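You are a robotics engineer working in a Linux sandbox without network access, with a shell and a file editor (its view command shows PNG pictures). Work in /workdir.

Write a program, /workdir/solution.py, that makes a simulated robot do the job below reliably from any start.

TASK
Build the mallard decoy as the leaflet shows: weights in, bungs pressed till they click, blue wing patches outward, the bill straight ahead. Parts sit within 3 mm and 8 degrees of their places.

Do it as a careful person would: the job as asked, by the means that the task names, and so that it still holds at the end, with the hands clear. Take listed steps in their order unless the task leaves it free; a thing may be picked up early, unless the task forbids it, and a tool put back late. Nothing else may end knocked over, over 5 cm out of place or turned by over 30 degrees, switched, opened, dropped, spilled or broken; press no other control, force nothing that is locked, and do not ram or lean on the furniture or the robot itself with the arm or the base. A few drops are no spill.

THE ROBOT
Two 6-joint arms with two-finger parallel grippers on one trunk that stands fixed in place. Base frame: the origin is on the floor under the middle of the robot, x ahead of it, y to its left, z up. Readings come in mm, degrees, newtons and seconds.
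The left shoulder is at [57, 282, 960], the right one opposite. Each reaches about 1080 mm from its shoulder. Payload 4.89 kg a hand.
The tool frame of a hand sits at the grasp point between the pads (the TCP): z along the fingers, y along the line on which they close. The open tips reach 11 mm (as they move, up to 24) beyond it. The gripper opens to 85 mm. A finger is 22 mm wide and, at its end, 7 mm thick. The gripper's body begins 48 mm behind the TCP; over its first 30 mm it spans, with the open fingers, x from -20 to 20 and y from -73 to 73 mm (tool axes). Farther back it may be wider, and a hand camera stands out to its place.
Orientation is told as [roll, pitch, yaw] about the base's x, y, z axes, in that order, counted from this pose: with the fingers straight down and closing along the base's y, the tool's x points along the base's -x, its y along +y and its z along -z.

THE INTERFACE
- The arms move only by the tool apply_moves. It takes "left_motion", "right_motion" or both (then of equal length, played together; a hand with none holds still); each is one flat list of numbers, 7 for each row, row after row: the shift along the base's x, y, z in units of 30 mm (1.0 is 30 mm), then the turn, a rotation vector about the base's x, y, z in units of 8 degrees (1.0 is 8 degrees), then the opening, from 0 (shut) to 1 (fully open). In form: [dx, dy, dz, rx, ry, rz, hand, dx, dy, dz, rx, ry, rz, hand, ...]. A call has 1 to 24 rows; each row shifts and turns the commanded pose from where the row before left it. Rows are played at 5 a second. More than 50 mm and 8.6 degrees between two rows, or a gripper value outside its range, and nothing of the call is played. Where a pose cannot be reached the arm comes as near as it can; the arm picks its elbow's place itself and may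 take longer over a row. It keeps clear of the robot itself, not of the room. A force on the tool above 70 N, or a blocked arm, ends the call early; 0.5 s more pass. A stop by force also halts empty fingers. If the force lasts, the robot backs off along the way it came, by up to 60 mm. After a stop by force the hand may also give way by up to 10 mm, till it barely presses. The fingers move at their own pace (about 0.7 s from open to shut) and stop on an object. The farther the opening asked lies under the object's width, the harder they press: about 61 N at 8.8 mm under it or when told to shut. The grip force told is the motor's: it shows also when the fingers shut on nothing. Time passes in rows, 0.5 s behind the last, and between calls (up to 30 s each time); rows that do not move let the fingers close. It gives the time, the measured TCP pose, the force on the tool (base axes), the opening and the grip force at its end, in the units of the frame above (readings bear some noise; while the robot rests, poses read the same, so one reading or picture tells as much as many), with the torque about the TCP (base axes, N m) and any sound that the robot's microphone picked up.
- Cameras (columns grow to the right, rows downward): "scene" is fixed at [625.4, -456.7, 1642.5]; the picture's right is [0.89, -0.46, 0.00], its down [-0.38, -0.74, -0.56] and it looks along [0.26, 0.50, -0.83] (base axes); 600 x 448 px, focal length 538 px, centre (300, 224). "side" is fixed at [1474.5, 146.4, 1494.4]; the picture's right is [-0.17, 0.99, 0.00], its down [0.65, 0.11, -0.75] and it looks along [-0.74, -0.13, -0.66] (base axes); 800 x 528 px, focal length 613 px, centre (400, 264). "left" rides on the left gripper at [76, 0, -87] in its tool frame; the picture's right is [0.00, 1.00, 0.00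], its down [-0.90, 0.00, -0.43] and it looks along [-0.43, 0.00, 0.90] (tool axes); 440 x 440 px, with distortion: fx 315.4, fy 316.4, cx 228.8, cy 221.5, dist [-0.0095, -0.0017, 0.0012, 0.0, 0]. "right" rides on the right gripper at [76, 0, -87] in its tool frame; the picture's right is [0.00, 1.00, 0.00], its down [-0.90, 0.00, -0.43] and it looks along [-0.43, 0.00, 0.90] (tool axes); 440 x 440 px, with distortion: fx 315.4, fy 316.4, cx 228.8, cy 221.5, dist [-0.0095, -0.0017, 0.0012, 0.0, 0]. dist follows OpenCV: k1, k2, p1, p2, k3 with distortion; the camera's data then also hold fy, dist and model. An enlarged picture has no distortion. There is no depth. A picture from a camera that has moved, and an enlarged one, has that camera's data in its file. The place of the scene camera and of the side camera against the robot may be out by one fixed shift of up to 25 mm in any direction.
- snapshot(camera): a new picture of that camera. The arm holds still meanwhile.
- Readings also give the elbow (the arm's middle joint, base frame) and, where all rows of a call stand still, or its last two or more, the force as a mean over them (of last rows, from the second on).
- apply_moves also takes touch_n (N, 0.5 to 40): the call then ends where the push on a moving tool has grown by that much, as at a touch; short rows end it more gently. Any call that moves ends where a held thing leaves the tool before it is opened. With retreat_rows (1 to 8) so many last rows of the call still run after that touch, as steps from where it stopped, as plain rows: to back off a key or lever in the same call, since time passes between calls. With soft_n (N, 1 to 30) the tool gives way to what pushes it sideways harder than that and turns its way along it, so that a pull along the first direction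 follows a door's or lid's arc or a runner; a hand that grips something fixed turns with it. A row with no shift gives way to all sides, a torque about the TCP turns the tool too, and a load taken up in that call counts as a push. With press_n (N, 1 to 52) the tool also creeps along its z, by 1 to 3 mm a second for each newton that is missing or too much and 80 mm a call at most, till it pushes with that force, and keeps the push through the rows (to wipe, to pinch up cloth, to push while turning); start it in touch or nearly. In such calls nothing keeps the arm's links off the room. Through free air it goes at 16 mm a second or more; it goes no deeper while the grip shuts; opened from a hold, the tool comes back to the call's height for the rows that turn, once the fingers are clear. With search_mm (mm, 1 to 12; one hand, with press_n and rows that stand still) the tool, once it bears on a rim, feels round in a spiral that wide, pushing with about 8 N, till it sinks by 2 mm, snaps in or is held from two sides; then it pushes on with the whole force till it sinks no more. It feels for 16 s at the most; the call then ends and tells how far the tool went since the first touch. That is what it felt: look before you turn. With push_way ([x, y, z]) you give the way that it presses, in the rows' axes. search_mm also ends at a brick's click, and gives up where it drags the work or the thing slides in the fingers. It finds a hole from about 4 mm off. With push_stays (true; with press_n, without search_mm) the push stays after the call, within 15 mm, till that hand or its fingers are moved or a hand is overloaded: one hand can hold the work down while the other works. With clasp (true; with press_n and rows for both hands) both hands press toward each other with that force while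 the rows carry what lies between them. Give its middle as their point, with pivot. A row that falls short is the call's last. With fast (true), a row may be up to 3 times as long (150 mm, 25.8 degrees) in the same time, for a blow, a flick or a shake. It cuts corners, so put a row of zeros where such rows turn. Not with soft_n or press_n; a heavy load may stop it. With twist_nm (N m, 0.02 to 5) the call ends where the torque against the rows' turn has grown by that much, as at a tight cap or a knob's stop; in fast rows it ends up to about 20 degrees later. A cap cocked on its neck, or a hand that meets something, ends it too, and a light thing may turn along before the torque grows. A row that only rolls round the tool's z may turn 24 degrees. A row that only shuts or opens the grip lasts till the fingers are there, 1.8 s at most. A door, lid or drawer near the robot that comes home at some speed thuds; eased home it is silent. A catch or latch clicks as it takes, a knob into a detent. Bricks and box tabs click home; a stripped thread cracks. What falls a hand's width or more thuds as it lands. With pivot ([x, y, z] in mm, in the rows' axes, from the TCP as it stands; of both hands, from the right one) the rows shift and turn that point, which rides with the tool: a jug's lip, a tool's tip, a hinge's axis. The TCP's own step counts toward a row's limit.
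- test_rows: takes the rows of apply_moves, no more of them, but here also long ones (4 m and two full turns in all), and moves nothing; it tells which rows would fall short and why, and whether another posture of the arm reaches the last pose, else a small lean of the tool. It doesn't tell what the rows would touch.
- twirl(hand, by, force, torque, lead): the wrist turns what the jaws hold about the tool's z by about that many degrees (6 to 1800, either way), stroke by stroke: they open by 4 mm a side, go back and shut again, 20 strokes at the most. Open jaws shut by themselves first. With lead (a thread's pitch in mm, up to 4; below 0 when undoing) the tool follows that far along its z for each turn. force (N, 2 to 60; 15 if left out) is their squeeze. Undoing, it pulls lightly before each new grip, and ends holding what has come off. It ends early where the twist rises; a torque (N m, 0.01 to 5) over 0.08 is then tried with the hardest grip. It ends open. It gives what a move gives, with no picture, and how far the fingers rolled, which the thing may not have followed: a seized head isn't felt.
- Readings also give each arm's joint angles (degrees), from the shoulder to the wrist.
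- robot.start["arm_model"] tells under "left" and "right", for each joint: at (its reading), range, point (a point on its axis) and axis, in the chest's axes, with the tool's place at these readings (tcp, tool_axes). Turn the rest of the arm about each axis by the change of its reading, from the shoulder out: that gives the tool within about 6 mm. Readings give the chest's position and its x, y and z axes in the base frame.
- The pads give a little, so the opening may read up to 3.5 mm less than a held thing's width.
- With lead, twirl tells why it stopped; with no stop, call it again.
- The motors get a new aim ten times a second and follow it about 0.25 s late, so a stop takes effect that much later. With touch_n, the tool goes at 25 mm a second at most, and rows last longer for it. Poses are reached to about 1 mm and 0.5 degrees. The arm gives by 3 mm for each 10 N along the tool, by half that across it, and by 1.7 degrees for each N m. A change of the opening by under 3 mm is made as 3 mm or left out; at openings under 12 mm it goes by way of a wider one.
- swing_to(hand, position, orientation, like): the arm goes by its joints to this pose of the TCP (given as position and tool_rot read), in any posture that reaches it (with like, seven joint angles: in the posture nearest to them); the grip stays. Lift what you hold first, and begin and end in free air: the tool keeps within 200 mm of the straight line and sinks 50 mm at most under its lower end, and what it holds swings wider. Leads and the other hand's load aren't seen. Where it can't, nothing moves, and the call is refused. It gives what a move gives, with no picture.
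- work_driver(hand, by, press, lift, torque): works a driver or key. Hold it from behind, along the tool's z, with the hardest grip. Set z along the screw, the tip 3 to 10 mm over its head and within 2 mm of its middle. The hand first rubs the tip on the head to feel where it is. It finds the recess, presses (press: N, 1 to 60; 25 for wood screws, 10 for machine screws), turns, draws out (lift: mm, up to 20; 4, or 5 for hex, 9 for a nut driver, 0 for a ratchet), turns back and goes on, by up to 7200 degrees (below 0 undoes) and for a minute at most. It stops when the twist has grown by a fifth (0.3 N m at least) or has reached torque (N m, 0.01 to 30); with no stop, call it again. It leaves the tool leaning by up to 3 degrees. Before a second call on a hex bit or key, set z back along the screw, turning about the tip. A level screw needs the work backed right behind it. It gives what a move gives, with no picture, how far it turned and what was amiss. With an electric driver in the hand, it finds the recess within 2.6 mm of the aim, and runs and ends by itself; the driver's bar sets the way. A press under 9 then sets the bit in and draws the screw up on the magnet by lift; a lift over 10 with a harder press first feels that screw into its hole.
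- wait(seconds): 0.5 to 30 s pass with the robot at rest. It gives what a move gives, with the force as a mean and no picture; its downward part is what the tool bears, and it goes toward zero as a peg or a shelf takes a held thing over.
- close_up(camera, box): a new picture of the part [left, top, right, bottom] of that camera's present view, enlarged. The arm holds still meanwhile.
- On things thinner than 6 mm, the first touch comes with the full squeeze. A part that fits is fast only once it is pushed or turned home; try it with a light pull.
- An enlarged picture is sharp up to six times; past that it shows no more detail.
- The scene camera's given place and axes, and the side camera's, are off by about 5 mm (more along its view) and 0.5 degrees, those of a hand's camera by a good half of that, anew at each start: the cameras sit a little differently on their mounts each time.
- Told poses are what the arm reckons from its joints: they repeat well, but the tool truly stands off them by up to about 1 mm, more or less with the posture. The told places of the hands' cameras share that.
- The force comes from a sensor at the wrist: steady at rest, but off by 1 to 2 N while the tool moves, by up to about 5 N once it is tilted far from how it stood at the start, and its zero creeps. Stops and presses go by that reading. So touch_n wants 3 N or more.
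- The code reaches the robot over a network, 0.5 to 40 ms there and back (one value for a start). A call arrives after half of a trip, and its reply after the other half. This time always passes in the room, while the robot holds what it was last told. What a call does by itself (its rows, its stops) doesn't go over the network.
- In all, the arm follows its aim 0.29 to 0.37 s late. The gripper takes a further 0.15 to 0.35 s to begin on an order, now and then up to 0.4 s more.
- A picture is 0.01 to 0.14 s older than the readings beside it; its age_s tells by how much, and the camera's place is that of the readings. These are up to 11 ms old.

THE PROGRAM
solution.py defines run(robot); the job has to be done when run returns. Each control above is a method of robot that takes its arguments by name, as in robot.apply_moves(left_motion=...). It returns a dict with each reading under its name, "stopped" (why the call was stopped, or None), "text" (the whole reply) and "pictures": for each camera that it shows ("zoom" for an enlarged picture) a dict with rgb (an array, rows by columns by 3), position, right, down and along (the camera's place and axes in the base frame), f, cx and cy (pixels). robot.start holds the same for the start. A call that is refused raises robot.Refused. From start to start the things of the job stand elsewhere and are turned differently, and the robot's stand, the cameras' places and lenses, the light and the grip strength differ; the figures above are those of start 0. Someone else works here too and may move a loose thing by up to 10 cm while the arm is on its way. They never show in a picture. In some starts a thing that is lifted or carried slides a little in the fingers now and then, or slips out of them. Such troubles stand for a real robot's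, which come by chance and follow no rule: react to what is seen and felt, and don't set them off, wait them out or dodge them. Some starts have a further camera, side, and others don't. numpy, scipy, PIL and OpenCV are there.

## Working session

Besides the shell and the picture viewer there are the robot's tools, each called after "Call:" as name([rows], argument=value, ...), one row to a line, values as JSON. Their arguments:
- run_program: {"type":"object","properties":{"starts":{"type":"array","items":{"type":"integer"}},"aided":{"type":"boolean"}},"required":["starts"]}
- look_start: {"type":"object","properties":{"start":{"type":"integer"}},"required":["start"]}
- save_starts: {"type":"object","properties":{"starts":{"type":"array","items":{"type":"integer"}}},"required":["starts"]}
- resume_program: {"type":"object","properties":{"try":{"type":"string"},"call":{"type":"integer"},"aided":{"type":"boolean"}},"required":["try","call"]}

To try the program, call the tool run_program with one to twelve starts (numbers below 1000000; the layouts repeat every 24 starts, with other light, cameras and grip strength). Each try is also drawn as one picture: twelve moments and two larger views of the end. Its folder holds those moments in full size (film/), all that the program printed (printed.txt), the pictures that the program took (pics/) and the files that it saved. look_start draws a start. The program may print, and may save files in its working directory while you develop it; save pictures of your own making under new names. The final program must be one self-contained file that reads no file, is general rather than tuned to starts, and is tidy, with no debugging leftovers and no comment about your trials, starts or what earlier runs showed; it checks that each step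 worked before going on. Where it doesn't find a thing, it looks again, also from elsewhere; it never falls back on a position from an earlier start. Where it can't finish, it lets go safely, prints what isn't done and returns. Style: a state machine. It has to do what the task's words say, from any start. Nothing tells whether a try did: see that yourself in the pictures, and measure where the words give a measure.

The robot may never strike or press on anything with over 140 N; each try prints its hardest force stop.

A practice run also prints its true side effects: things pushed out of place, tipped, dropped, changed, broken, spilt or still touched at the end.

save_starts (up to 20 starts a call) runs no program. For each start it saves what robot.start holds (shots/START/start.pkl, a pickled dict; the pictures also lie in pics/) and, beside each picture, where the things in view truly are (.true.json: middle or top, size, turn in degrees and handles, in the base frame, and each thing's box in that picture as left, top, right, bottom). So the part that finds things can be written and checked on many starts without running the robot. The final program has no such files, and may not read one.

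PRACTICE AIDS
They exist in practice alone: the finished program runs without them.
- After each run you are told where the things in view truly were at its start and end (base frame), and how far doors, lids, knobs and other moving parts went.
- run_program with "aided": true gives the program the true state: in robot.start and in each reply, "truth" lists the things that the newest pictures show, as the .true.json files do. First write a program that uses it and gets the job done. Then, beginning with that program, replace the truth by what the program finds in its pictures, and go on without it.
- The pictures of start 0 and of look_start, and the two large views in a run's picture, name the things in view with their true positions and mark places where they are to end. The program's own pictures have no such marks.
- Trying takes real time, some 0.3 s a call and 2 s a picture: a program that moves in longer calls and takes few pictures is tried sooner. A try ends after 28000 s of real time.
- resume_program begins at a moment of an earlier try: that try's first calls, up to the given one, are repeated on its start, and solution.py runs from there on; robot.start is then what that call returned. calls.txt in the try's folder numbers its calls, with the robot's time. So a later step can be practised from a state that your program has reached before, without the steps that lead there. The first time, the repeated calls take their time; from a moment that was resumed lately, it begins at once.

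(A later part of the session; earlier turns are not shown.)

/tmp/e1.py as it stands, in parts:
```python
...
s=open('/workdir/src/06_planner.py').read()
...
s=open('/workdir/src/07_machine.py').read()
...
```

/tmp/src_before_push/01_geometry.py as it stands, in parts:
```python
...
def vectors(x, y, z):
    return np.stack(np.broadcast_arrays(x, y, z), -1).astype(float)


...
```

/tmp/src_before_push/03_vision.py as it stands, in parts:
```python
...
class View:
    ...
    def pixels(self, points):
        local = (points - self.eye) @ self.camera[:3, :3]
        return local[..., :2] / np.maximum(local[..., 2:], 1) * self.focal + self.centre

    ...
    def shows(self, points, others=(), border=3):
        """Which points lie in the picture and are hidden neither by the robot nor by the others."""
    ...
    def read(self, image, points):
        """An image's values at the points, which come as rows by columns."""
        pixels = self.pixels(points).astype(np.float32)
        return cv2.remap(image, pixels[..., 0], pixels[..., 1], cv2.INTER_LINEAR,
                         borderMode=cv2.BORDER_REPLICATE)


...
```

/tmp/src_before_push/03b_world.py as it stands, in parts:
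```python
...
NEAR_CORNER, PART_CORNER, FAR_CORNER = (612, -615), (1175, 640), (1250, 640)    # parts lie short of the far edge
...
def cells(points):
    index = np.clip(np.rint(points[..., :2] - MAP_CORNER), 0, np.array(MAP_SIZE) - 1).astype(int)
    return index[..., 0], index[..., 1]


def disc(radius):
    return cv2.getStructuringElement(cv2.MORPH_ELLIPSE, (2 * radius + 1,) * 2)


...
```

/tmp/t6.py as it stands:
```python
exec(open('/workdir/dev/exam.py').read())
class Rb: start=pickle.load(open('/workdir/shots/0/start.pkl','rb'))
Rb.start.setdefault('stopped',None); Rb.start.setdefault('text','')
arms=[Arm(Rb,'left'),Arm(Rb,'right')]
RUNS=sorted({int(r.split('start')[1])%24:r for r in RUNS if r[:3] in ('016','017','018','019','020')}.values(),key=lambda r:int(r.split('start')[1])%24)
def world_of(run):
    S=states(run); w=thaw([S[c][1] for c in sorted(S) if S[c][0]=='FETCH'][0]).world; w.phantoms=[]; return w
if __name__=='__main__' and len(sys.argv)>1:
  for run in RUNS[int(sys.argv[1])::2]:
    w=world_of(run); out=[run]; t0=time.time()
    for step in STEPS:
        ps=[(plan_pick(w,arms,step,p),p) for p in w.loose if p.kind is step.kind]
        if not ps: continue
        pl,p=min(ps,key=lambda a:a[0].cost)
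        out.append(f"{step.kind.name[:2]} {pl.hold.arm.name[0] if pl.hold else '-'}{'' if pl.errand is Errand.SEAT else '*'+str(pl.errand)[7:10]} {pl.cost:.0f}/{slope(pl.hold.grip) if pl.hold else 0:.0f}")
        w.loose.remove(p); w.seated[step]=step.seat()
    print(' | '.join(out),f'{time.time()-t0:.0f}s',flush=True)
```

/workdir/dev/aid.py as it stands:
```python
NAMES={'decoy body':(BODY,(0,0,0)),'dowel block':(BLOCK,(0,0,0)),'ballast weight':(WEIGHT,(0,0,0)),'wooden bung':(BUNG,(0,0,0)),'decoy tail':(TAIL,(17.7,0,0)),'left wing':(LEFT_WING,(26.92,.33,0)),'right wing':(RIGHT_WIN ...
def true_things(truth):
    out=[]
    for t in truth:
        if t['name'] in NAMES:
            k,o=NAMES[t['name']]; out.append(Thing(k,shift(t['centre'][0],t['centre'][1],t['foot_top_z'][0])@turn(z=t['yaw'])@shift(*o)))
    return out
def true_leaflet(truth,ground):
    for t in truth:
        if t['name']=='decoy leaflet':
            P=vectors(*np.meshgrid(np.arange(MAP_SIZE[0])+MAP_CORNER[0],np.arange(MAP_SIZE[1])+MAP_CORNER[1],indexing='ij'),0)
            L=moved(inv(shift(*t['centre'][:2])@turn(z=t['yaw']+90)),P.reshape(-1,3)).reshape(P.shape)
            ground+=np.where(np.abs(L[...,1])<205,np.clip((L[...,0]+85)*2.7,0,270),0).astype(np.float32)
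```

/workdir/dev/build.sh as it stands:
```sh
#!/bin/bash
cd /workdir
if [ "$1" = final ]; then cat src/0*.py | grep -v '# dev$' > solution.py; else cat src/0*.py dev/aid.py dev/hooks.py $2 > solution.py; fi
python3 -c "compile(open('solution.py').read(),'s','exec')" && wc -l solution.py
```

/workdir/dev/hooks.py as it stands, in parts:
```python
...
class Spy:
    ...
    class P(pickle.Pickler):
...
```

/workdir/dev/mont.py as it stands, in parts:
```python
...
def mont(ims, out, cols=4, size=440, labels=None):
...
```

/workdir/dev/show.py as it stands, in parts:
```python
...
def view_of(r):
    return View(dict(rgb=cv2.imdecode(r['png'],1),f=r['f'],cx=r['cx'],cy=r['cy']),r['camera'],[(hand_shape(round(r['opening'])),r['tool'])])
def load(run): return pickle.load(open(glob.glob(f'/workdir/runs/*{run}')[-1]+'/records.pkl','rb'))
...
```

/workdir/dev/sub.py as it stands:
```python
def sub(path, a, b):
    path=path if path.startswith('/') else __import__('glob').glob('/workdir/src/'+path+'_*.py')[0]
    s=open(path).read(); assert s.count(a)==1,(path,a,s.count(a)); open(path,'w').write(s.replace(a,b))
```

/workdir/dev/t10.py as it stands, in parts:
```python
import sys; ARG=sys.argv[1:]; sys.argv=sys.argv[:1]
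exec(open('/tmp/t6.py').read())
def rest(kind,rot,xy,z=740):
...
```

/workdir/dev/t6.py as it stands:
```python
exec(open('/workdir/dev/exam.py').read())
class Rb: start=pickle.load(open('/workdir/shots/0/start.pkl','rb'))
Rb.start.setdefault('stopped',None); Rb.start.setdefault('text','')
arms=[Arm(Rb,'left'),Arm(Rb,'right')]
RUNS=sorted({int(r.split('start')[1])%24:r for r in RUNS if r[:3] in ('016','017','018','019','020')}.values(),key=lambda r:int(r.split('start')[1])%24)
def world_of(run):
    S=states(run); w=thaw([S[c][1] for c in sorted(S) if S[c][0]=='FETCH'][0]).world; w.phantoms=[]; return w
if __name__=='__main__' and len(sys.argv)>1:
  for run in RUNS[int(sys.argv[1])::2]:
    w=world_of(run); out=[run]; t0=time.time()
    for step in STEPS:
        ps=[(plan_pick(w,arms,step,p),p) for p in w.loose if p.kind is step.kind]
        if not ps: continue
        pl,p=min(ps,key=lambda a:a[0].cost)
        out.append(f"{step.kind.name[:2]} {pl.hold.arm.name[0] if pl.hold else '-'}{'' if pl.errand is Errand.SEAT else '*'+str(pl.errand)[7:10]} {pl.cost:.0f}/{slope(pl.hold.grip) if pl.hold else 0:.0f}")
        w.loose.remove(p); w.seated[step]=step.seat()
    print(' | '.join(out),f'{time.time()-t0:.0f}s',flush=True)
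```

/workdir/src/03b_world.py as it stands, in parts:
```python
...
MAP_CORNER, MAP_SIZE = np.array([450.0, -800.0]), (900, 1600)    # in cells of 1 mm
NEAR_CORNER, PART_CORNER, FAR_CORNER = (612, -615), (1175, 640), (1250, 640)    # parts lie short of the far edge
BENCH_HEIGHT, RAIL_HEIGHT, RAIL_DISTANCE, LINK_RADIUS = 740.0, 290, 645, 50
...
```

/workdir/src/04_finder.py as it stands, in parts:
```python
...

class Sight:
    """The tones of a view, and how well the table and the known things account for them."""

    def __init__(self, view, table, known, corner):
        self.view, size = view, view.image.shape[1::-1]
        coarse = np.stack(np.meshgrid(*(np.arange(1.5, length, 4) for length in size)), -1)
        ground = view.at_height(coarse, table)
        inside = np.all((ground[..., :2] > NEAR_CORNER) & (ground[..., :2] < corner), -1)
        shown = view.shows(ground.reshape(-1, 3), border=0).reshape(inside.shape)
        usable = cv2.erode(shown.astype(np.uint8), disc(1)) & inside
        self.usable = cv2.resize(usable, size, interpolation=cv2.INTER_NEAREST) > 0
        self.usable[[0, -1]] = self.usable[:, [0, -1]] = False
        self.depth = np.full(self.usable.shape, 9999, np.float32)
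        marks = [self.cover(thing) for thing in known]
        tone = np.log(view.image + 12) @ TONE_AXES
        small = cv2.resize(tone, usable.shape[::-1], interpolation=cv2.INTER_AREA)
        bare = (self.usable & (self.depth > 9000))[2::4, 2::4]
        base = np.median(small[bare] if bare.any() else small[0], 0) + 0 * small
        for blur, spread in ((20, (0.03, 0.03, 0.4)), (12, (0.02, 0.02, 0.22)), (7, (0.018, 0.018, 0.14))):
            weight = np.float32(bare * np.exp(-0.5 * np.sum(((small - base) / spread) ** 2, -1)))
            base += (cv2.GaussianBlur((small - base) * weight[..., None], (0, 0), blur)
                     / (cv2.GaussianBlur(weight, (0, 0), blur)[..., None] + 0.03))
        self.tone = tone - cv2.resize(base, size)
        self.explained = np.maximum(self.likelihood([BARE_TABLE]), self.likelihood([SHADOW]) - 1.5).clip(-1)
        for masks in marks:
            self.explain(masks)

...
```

View /tmp/m.png

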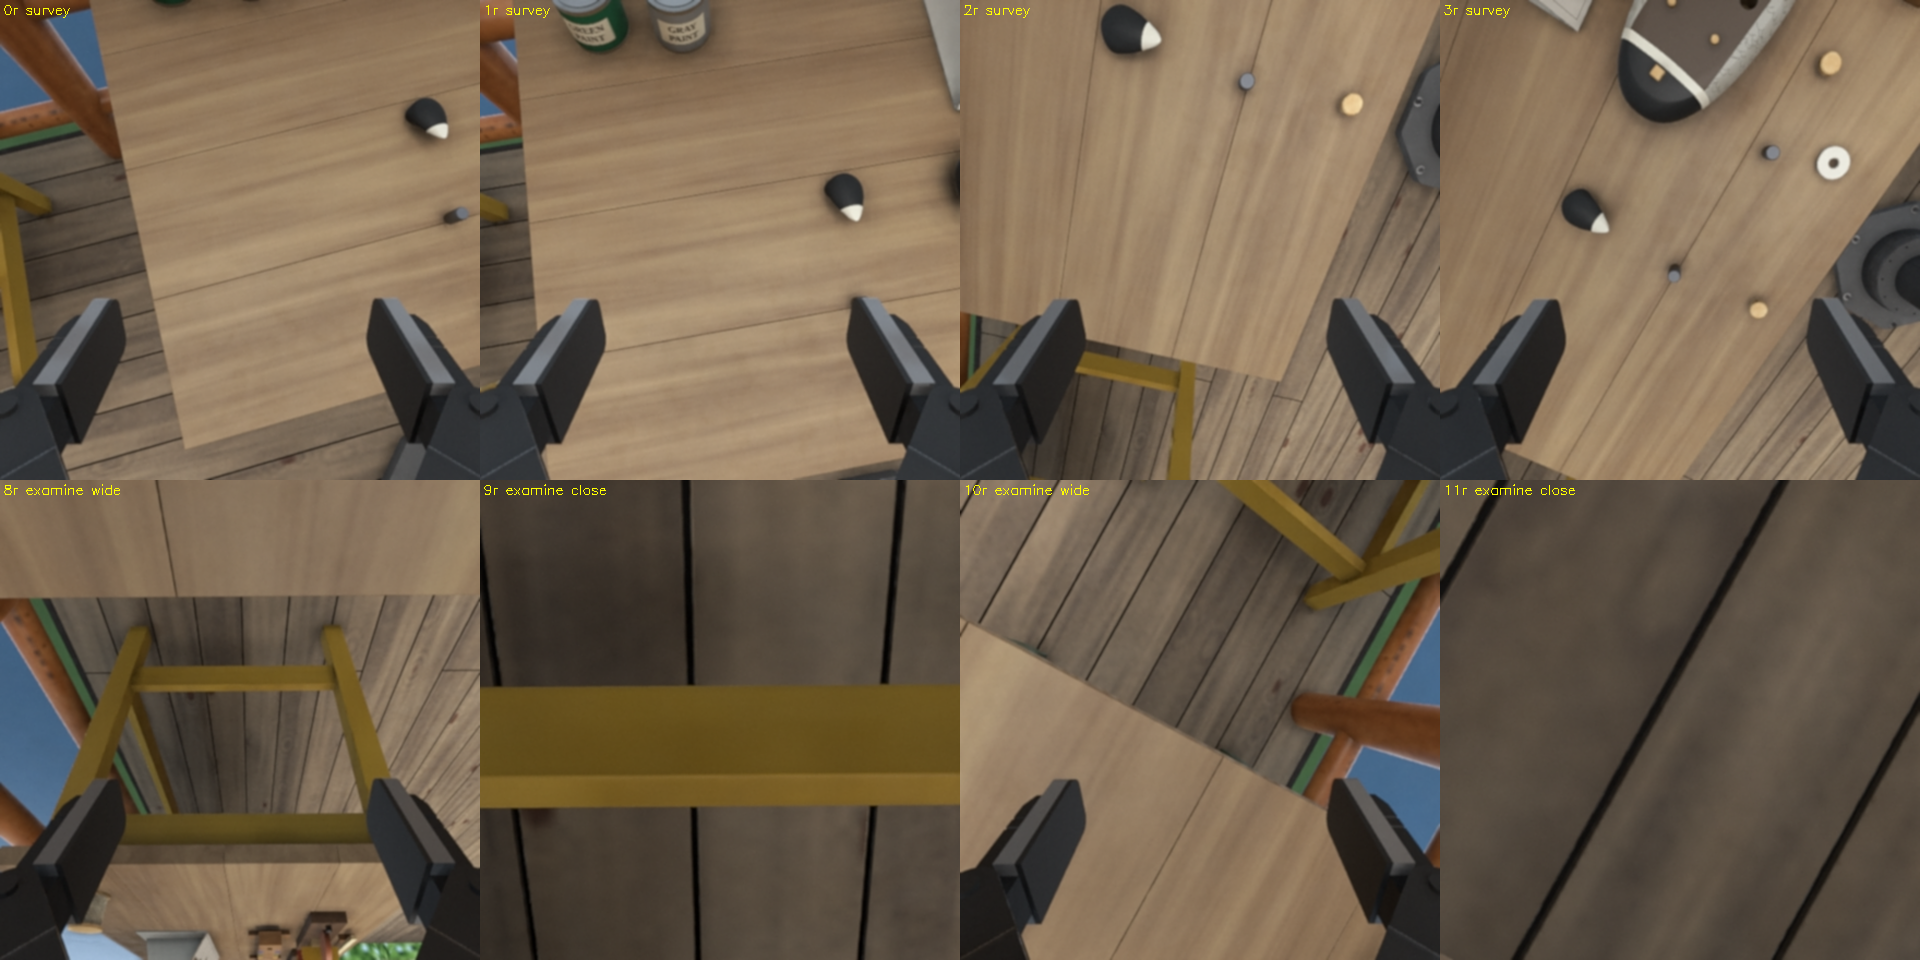

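```bash
cd /workdir; for r in runs/01[5-9]_* runs/02*; do [ -f $r/log.txt ] && echo "$r $(grep -a -m1 'TRUTH body' $r/log.txt | tr '|' '\n' | awk '{for(i=1;i<=NF;i++) if($i ~ /^d[0-9]+$/ && substr($i,2)+0>12) print $0}' | tr '\n' ' ') n=$(awk '/== SURVEY/{c++} /== PLAN/{exit} /survey$/{k++} END{print k}' $r/log.txt)"; done; cat > /tmp/o.py <<'E'
exec(open('/tmp/t6.py').read())
ims=[];labs=[]
X,Y=np.meshgrid(np.arange(1300,500,-4.),np.arange(850,-850,-4.),indexing='ij'); P=vectors(X,Y,740).reshape(-1,3)
for run in RUNS:
    R=[r for r in load(run) if r['text'].startswith('survey')][:8]
    acc=np.zeros((len(P),3)); n=np.zeros(len(P))
    for r in R:
        v=view_of(r); ok=v.shows(P,border=0); px=np.clip(np.rint(v.pixels(P[ok])).astype(int),0,439); acc[ok]+=v.image[px[:,1],px[:,0]]; n[ok]+=1
    im=np.ascontiguousarray((acc/np.maximum(n,1)[:,None]).reshape(*X.shape,3).astype(np.uint8)[...,::-1])
    cv2.rectangle(im,(int((850-640)/4),int((1300-1175)/4)),(int((850+615)/4),int((1300-612)/4)),(0,0,255),1); cv2.putText(im,run,(2,12),0,0.45,(0,255,255)); ims.append(im)
cv2.imwrite('/tmp/m.png',np.vstack([np.hstack(ims[i:i+4]) for i in range(0,20,4)]))
E
OMP_NUM_THREADS=1 python3 /tmp/o.py
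```

```text
runs/018_start10  n=8
runs/018_start11  n=8
runs/018_start12  n=8
runs/018_start13  n=8
runs/018_start14  n=8
runs/018_start15  n=8
runs/018_start16  n=8
runs/018_start17  bung d529 t0/127  n=16
runs/018_start6  n=8
runs/018_start7  n=8
runs/018_start8  n=8
runs/018_start9  n=8
runs/019_start48  n=8
runs/019_start49  n=8
runs/019_start50  n=8
runs/019_start51  n=8
runs/019_start53  n=8
runs/019_start55  n=8
runs/019_start57  n=8
runs/019_start58  n=8
runs/020_start18  n=8
runs/020_start19  n=8
runs/020_start48  n=8
runs/020_start49  n=8
runs/020_start51  n=8
runs/020_start53  n=8
runs/020_start55  n=8
runs/020_start57  n=8
runs/020_start58  n=8
runs/020_start60  n=8
runs/021_start51  n=
runs/022_start1  weight d492 t0/0  n=8
runs/022_start4  n=8Traceback (most recent call last):
  File "/tmp/o.py", line 11, in <module>
    cv2.imwrite('/tmp/m.png',np.vstack([np.hstack(ims[i:i+4]) for i in range(0,20,4)]))
                             ~~~~~~~~~^^^^^^^^^^^^^^^^^^^^^^^^^^^^^^^^^^^^^^^^^^^^^^^^
    return _nx.concatenate(arrs, 0, dtype=dtype, casting=casting)
           ~~~~~~~~~~~~~~~^^^^^^^^^^^^^^^^^^^^^^^^^^^^^^^^^^^^^^^
ValueError: all the input array dimensions except for the concatenation axis must match exactly, but along dimension 1, the array at index 0 has size 1700 and the array at index 4 has size 425
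```

View /tmp/m.png

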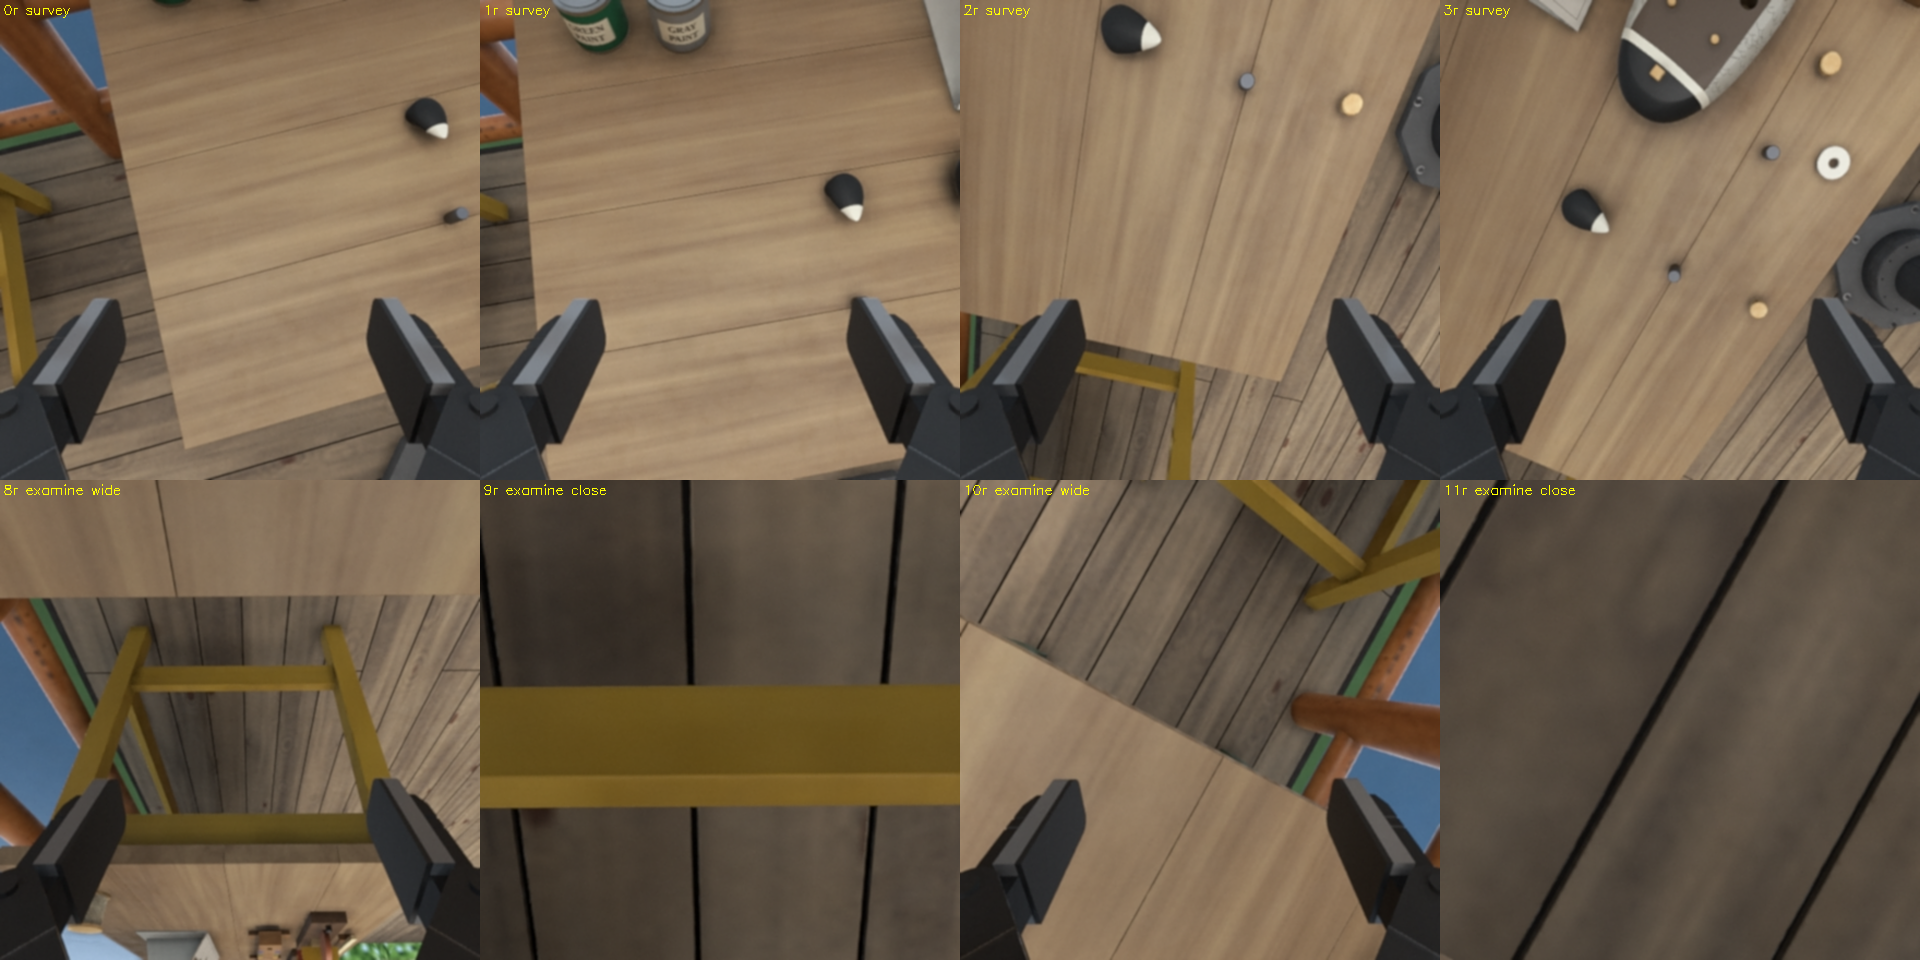

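```bash
cd /workdir; ls runs/017_start1 runs/015_start30; sed -i 's|^cv2.imwrite(.*|ims+=[0*ims[0]]*(-len(ims)%4); cv2.imwrite("/tmp/m.png",np.vstack([np.hstack(ims[i:i+4]) for i in range(0,len(ims),4)]))|' /tmp/o.py; sed -i "s/if r\[:3\] in ('016','017','018','019','020')/if r[:3] >= '016' and r[:3]!='021'/" /tmp/t6.py; cp /tmp/t6.py dev/t6.py; OMP_NUM_THREADS=1 python3 /tmp/o.py
```

```text
runs/015_start30:
calls.txt
film.png
printed.txt
records.pkl
solution.py
states.pkl

runs/017_start1:
calls.txt
film.png
printed.txt
records.pkl
solution.py
states.pkl
```

View /tmp/m.png

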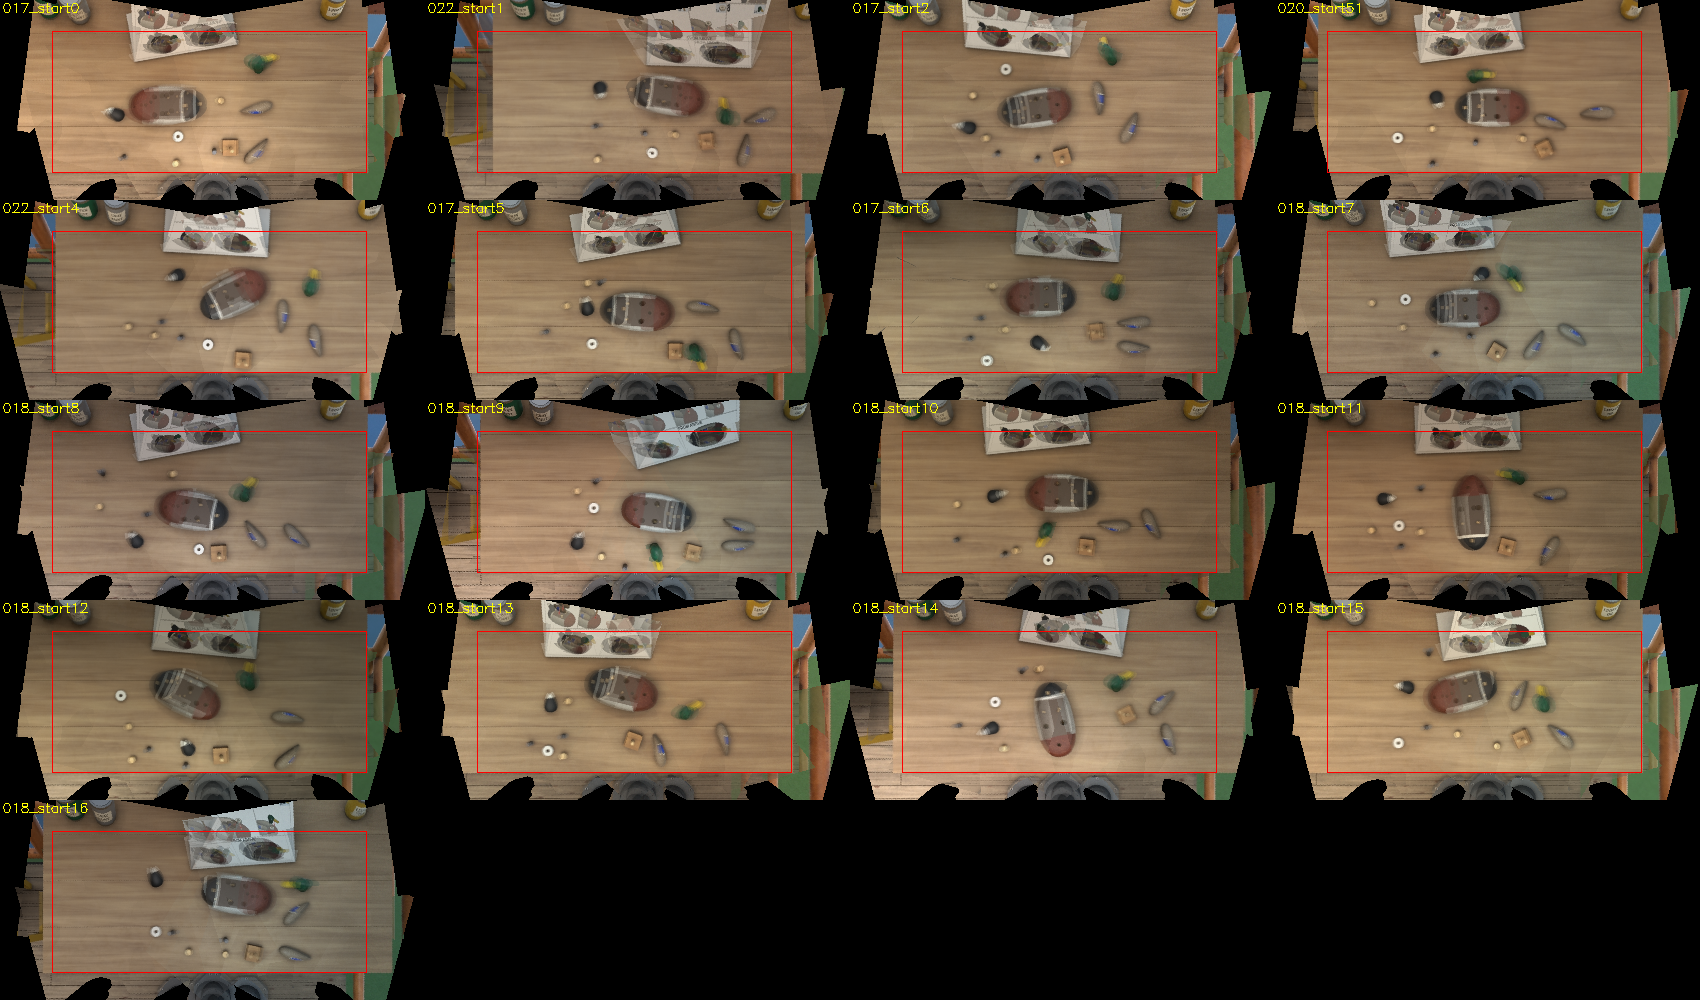

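```bash
cd /workdir; cat > /tmp/e2.py <<'E'
exec(open('/workdir/dev/sub.py').read())
sub('04','''        self.tone = tone - cv2.resize(base, size)
''','''        self.tone = tone - cv2.resize(base, size)
        self.usable &= cv2.resize(between_edges(ground, bare, weight), size, interpolation=cv2.INTER_NEAREST) > 0
''')
sub('04','''class Sight:
''','''def between_edges(ground, bare, likeness):
    """Which spots lie between the table's ends, given how much those that should be bare look like it."""
    strips = cells(ground)[1] // 10
    share = np.bincount(strips.ravel(), likeness.ravel()) / (np.bincount(strips.ravel(), bare.ravel()) + 1)
    on_table = (share[strips] > 0.25) | (np.abs(ground[..., 1]) < 540)
    return cv2.erode(on_table.astype(np.uint8), disc(1))


class Sight:
''')
sub('03b','(612, -615), (1175, 640)','(612, -640), (1175, 640)')
E
python3 /tmp/e2.py; dev/build.sh dev; cat > /tmp/o2.py <<'E'
exec(open('/tmp/t6.py').read())
ims=[];labs=[]
for run,ks in (('022_start1',(0,1,2,4)),('022_start4',(0,5)),('018_start9',(0,1)),('018_start11',(0,4,5)),('017_start0',(0,4)),('018_start8',(4,5)),('018_start10',(4,))):
    R=[r for r in load(run) if r['text'].startswith('survey')][:8]
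    for k in ks:
        v=view_of(R[k]); s=Sight(v,740,[],PART_CORNER); im=v.image.copy(); im[~s.usable]*=(1,0.4,0.4); ims.append(im.astype(np.uint8)); labs.append(f'{run} {k}')
mont(ims,'/tmp/m.png',6,280,labs)
E
OMP_NUM_THREADS=1 python3 /tmp/o2.py
```

```text
2357 solution.py
```

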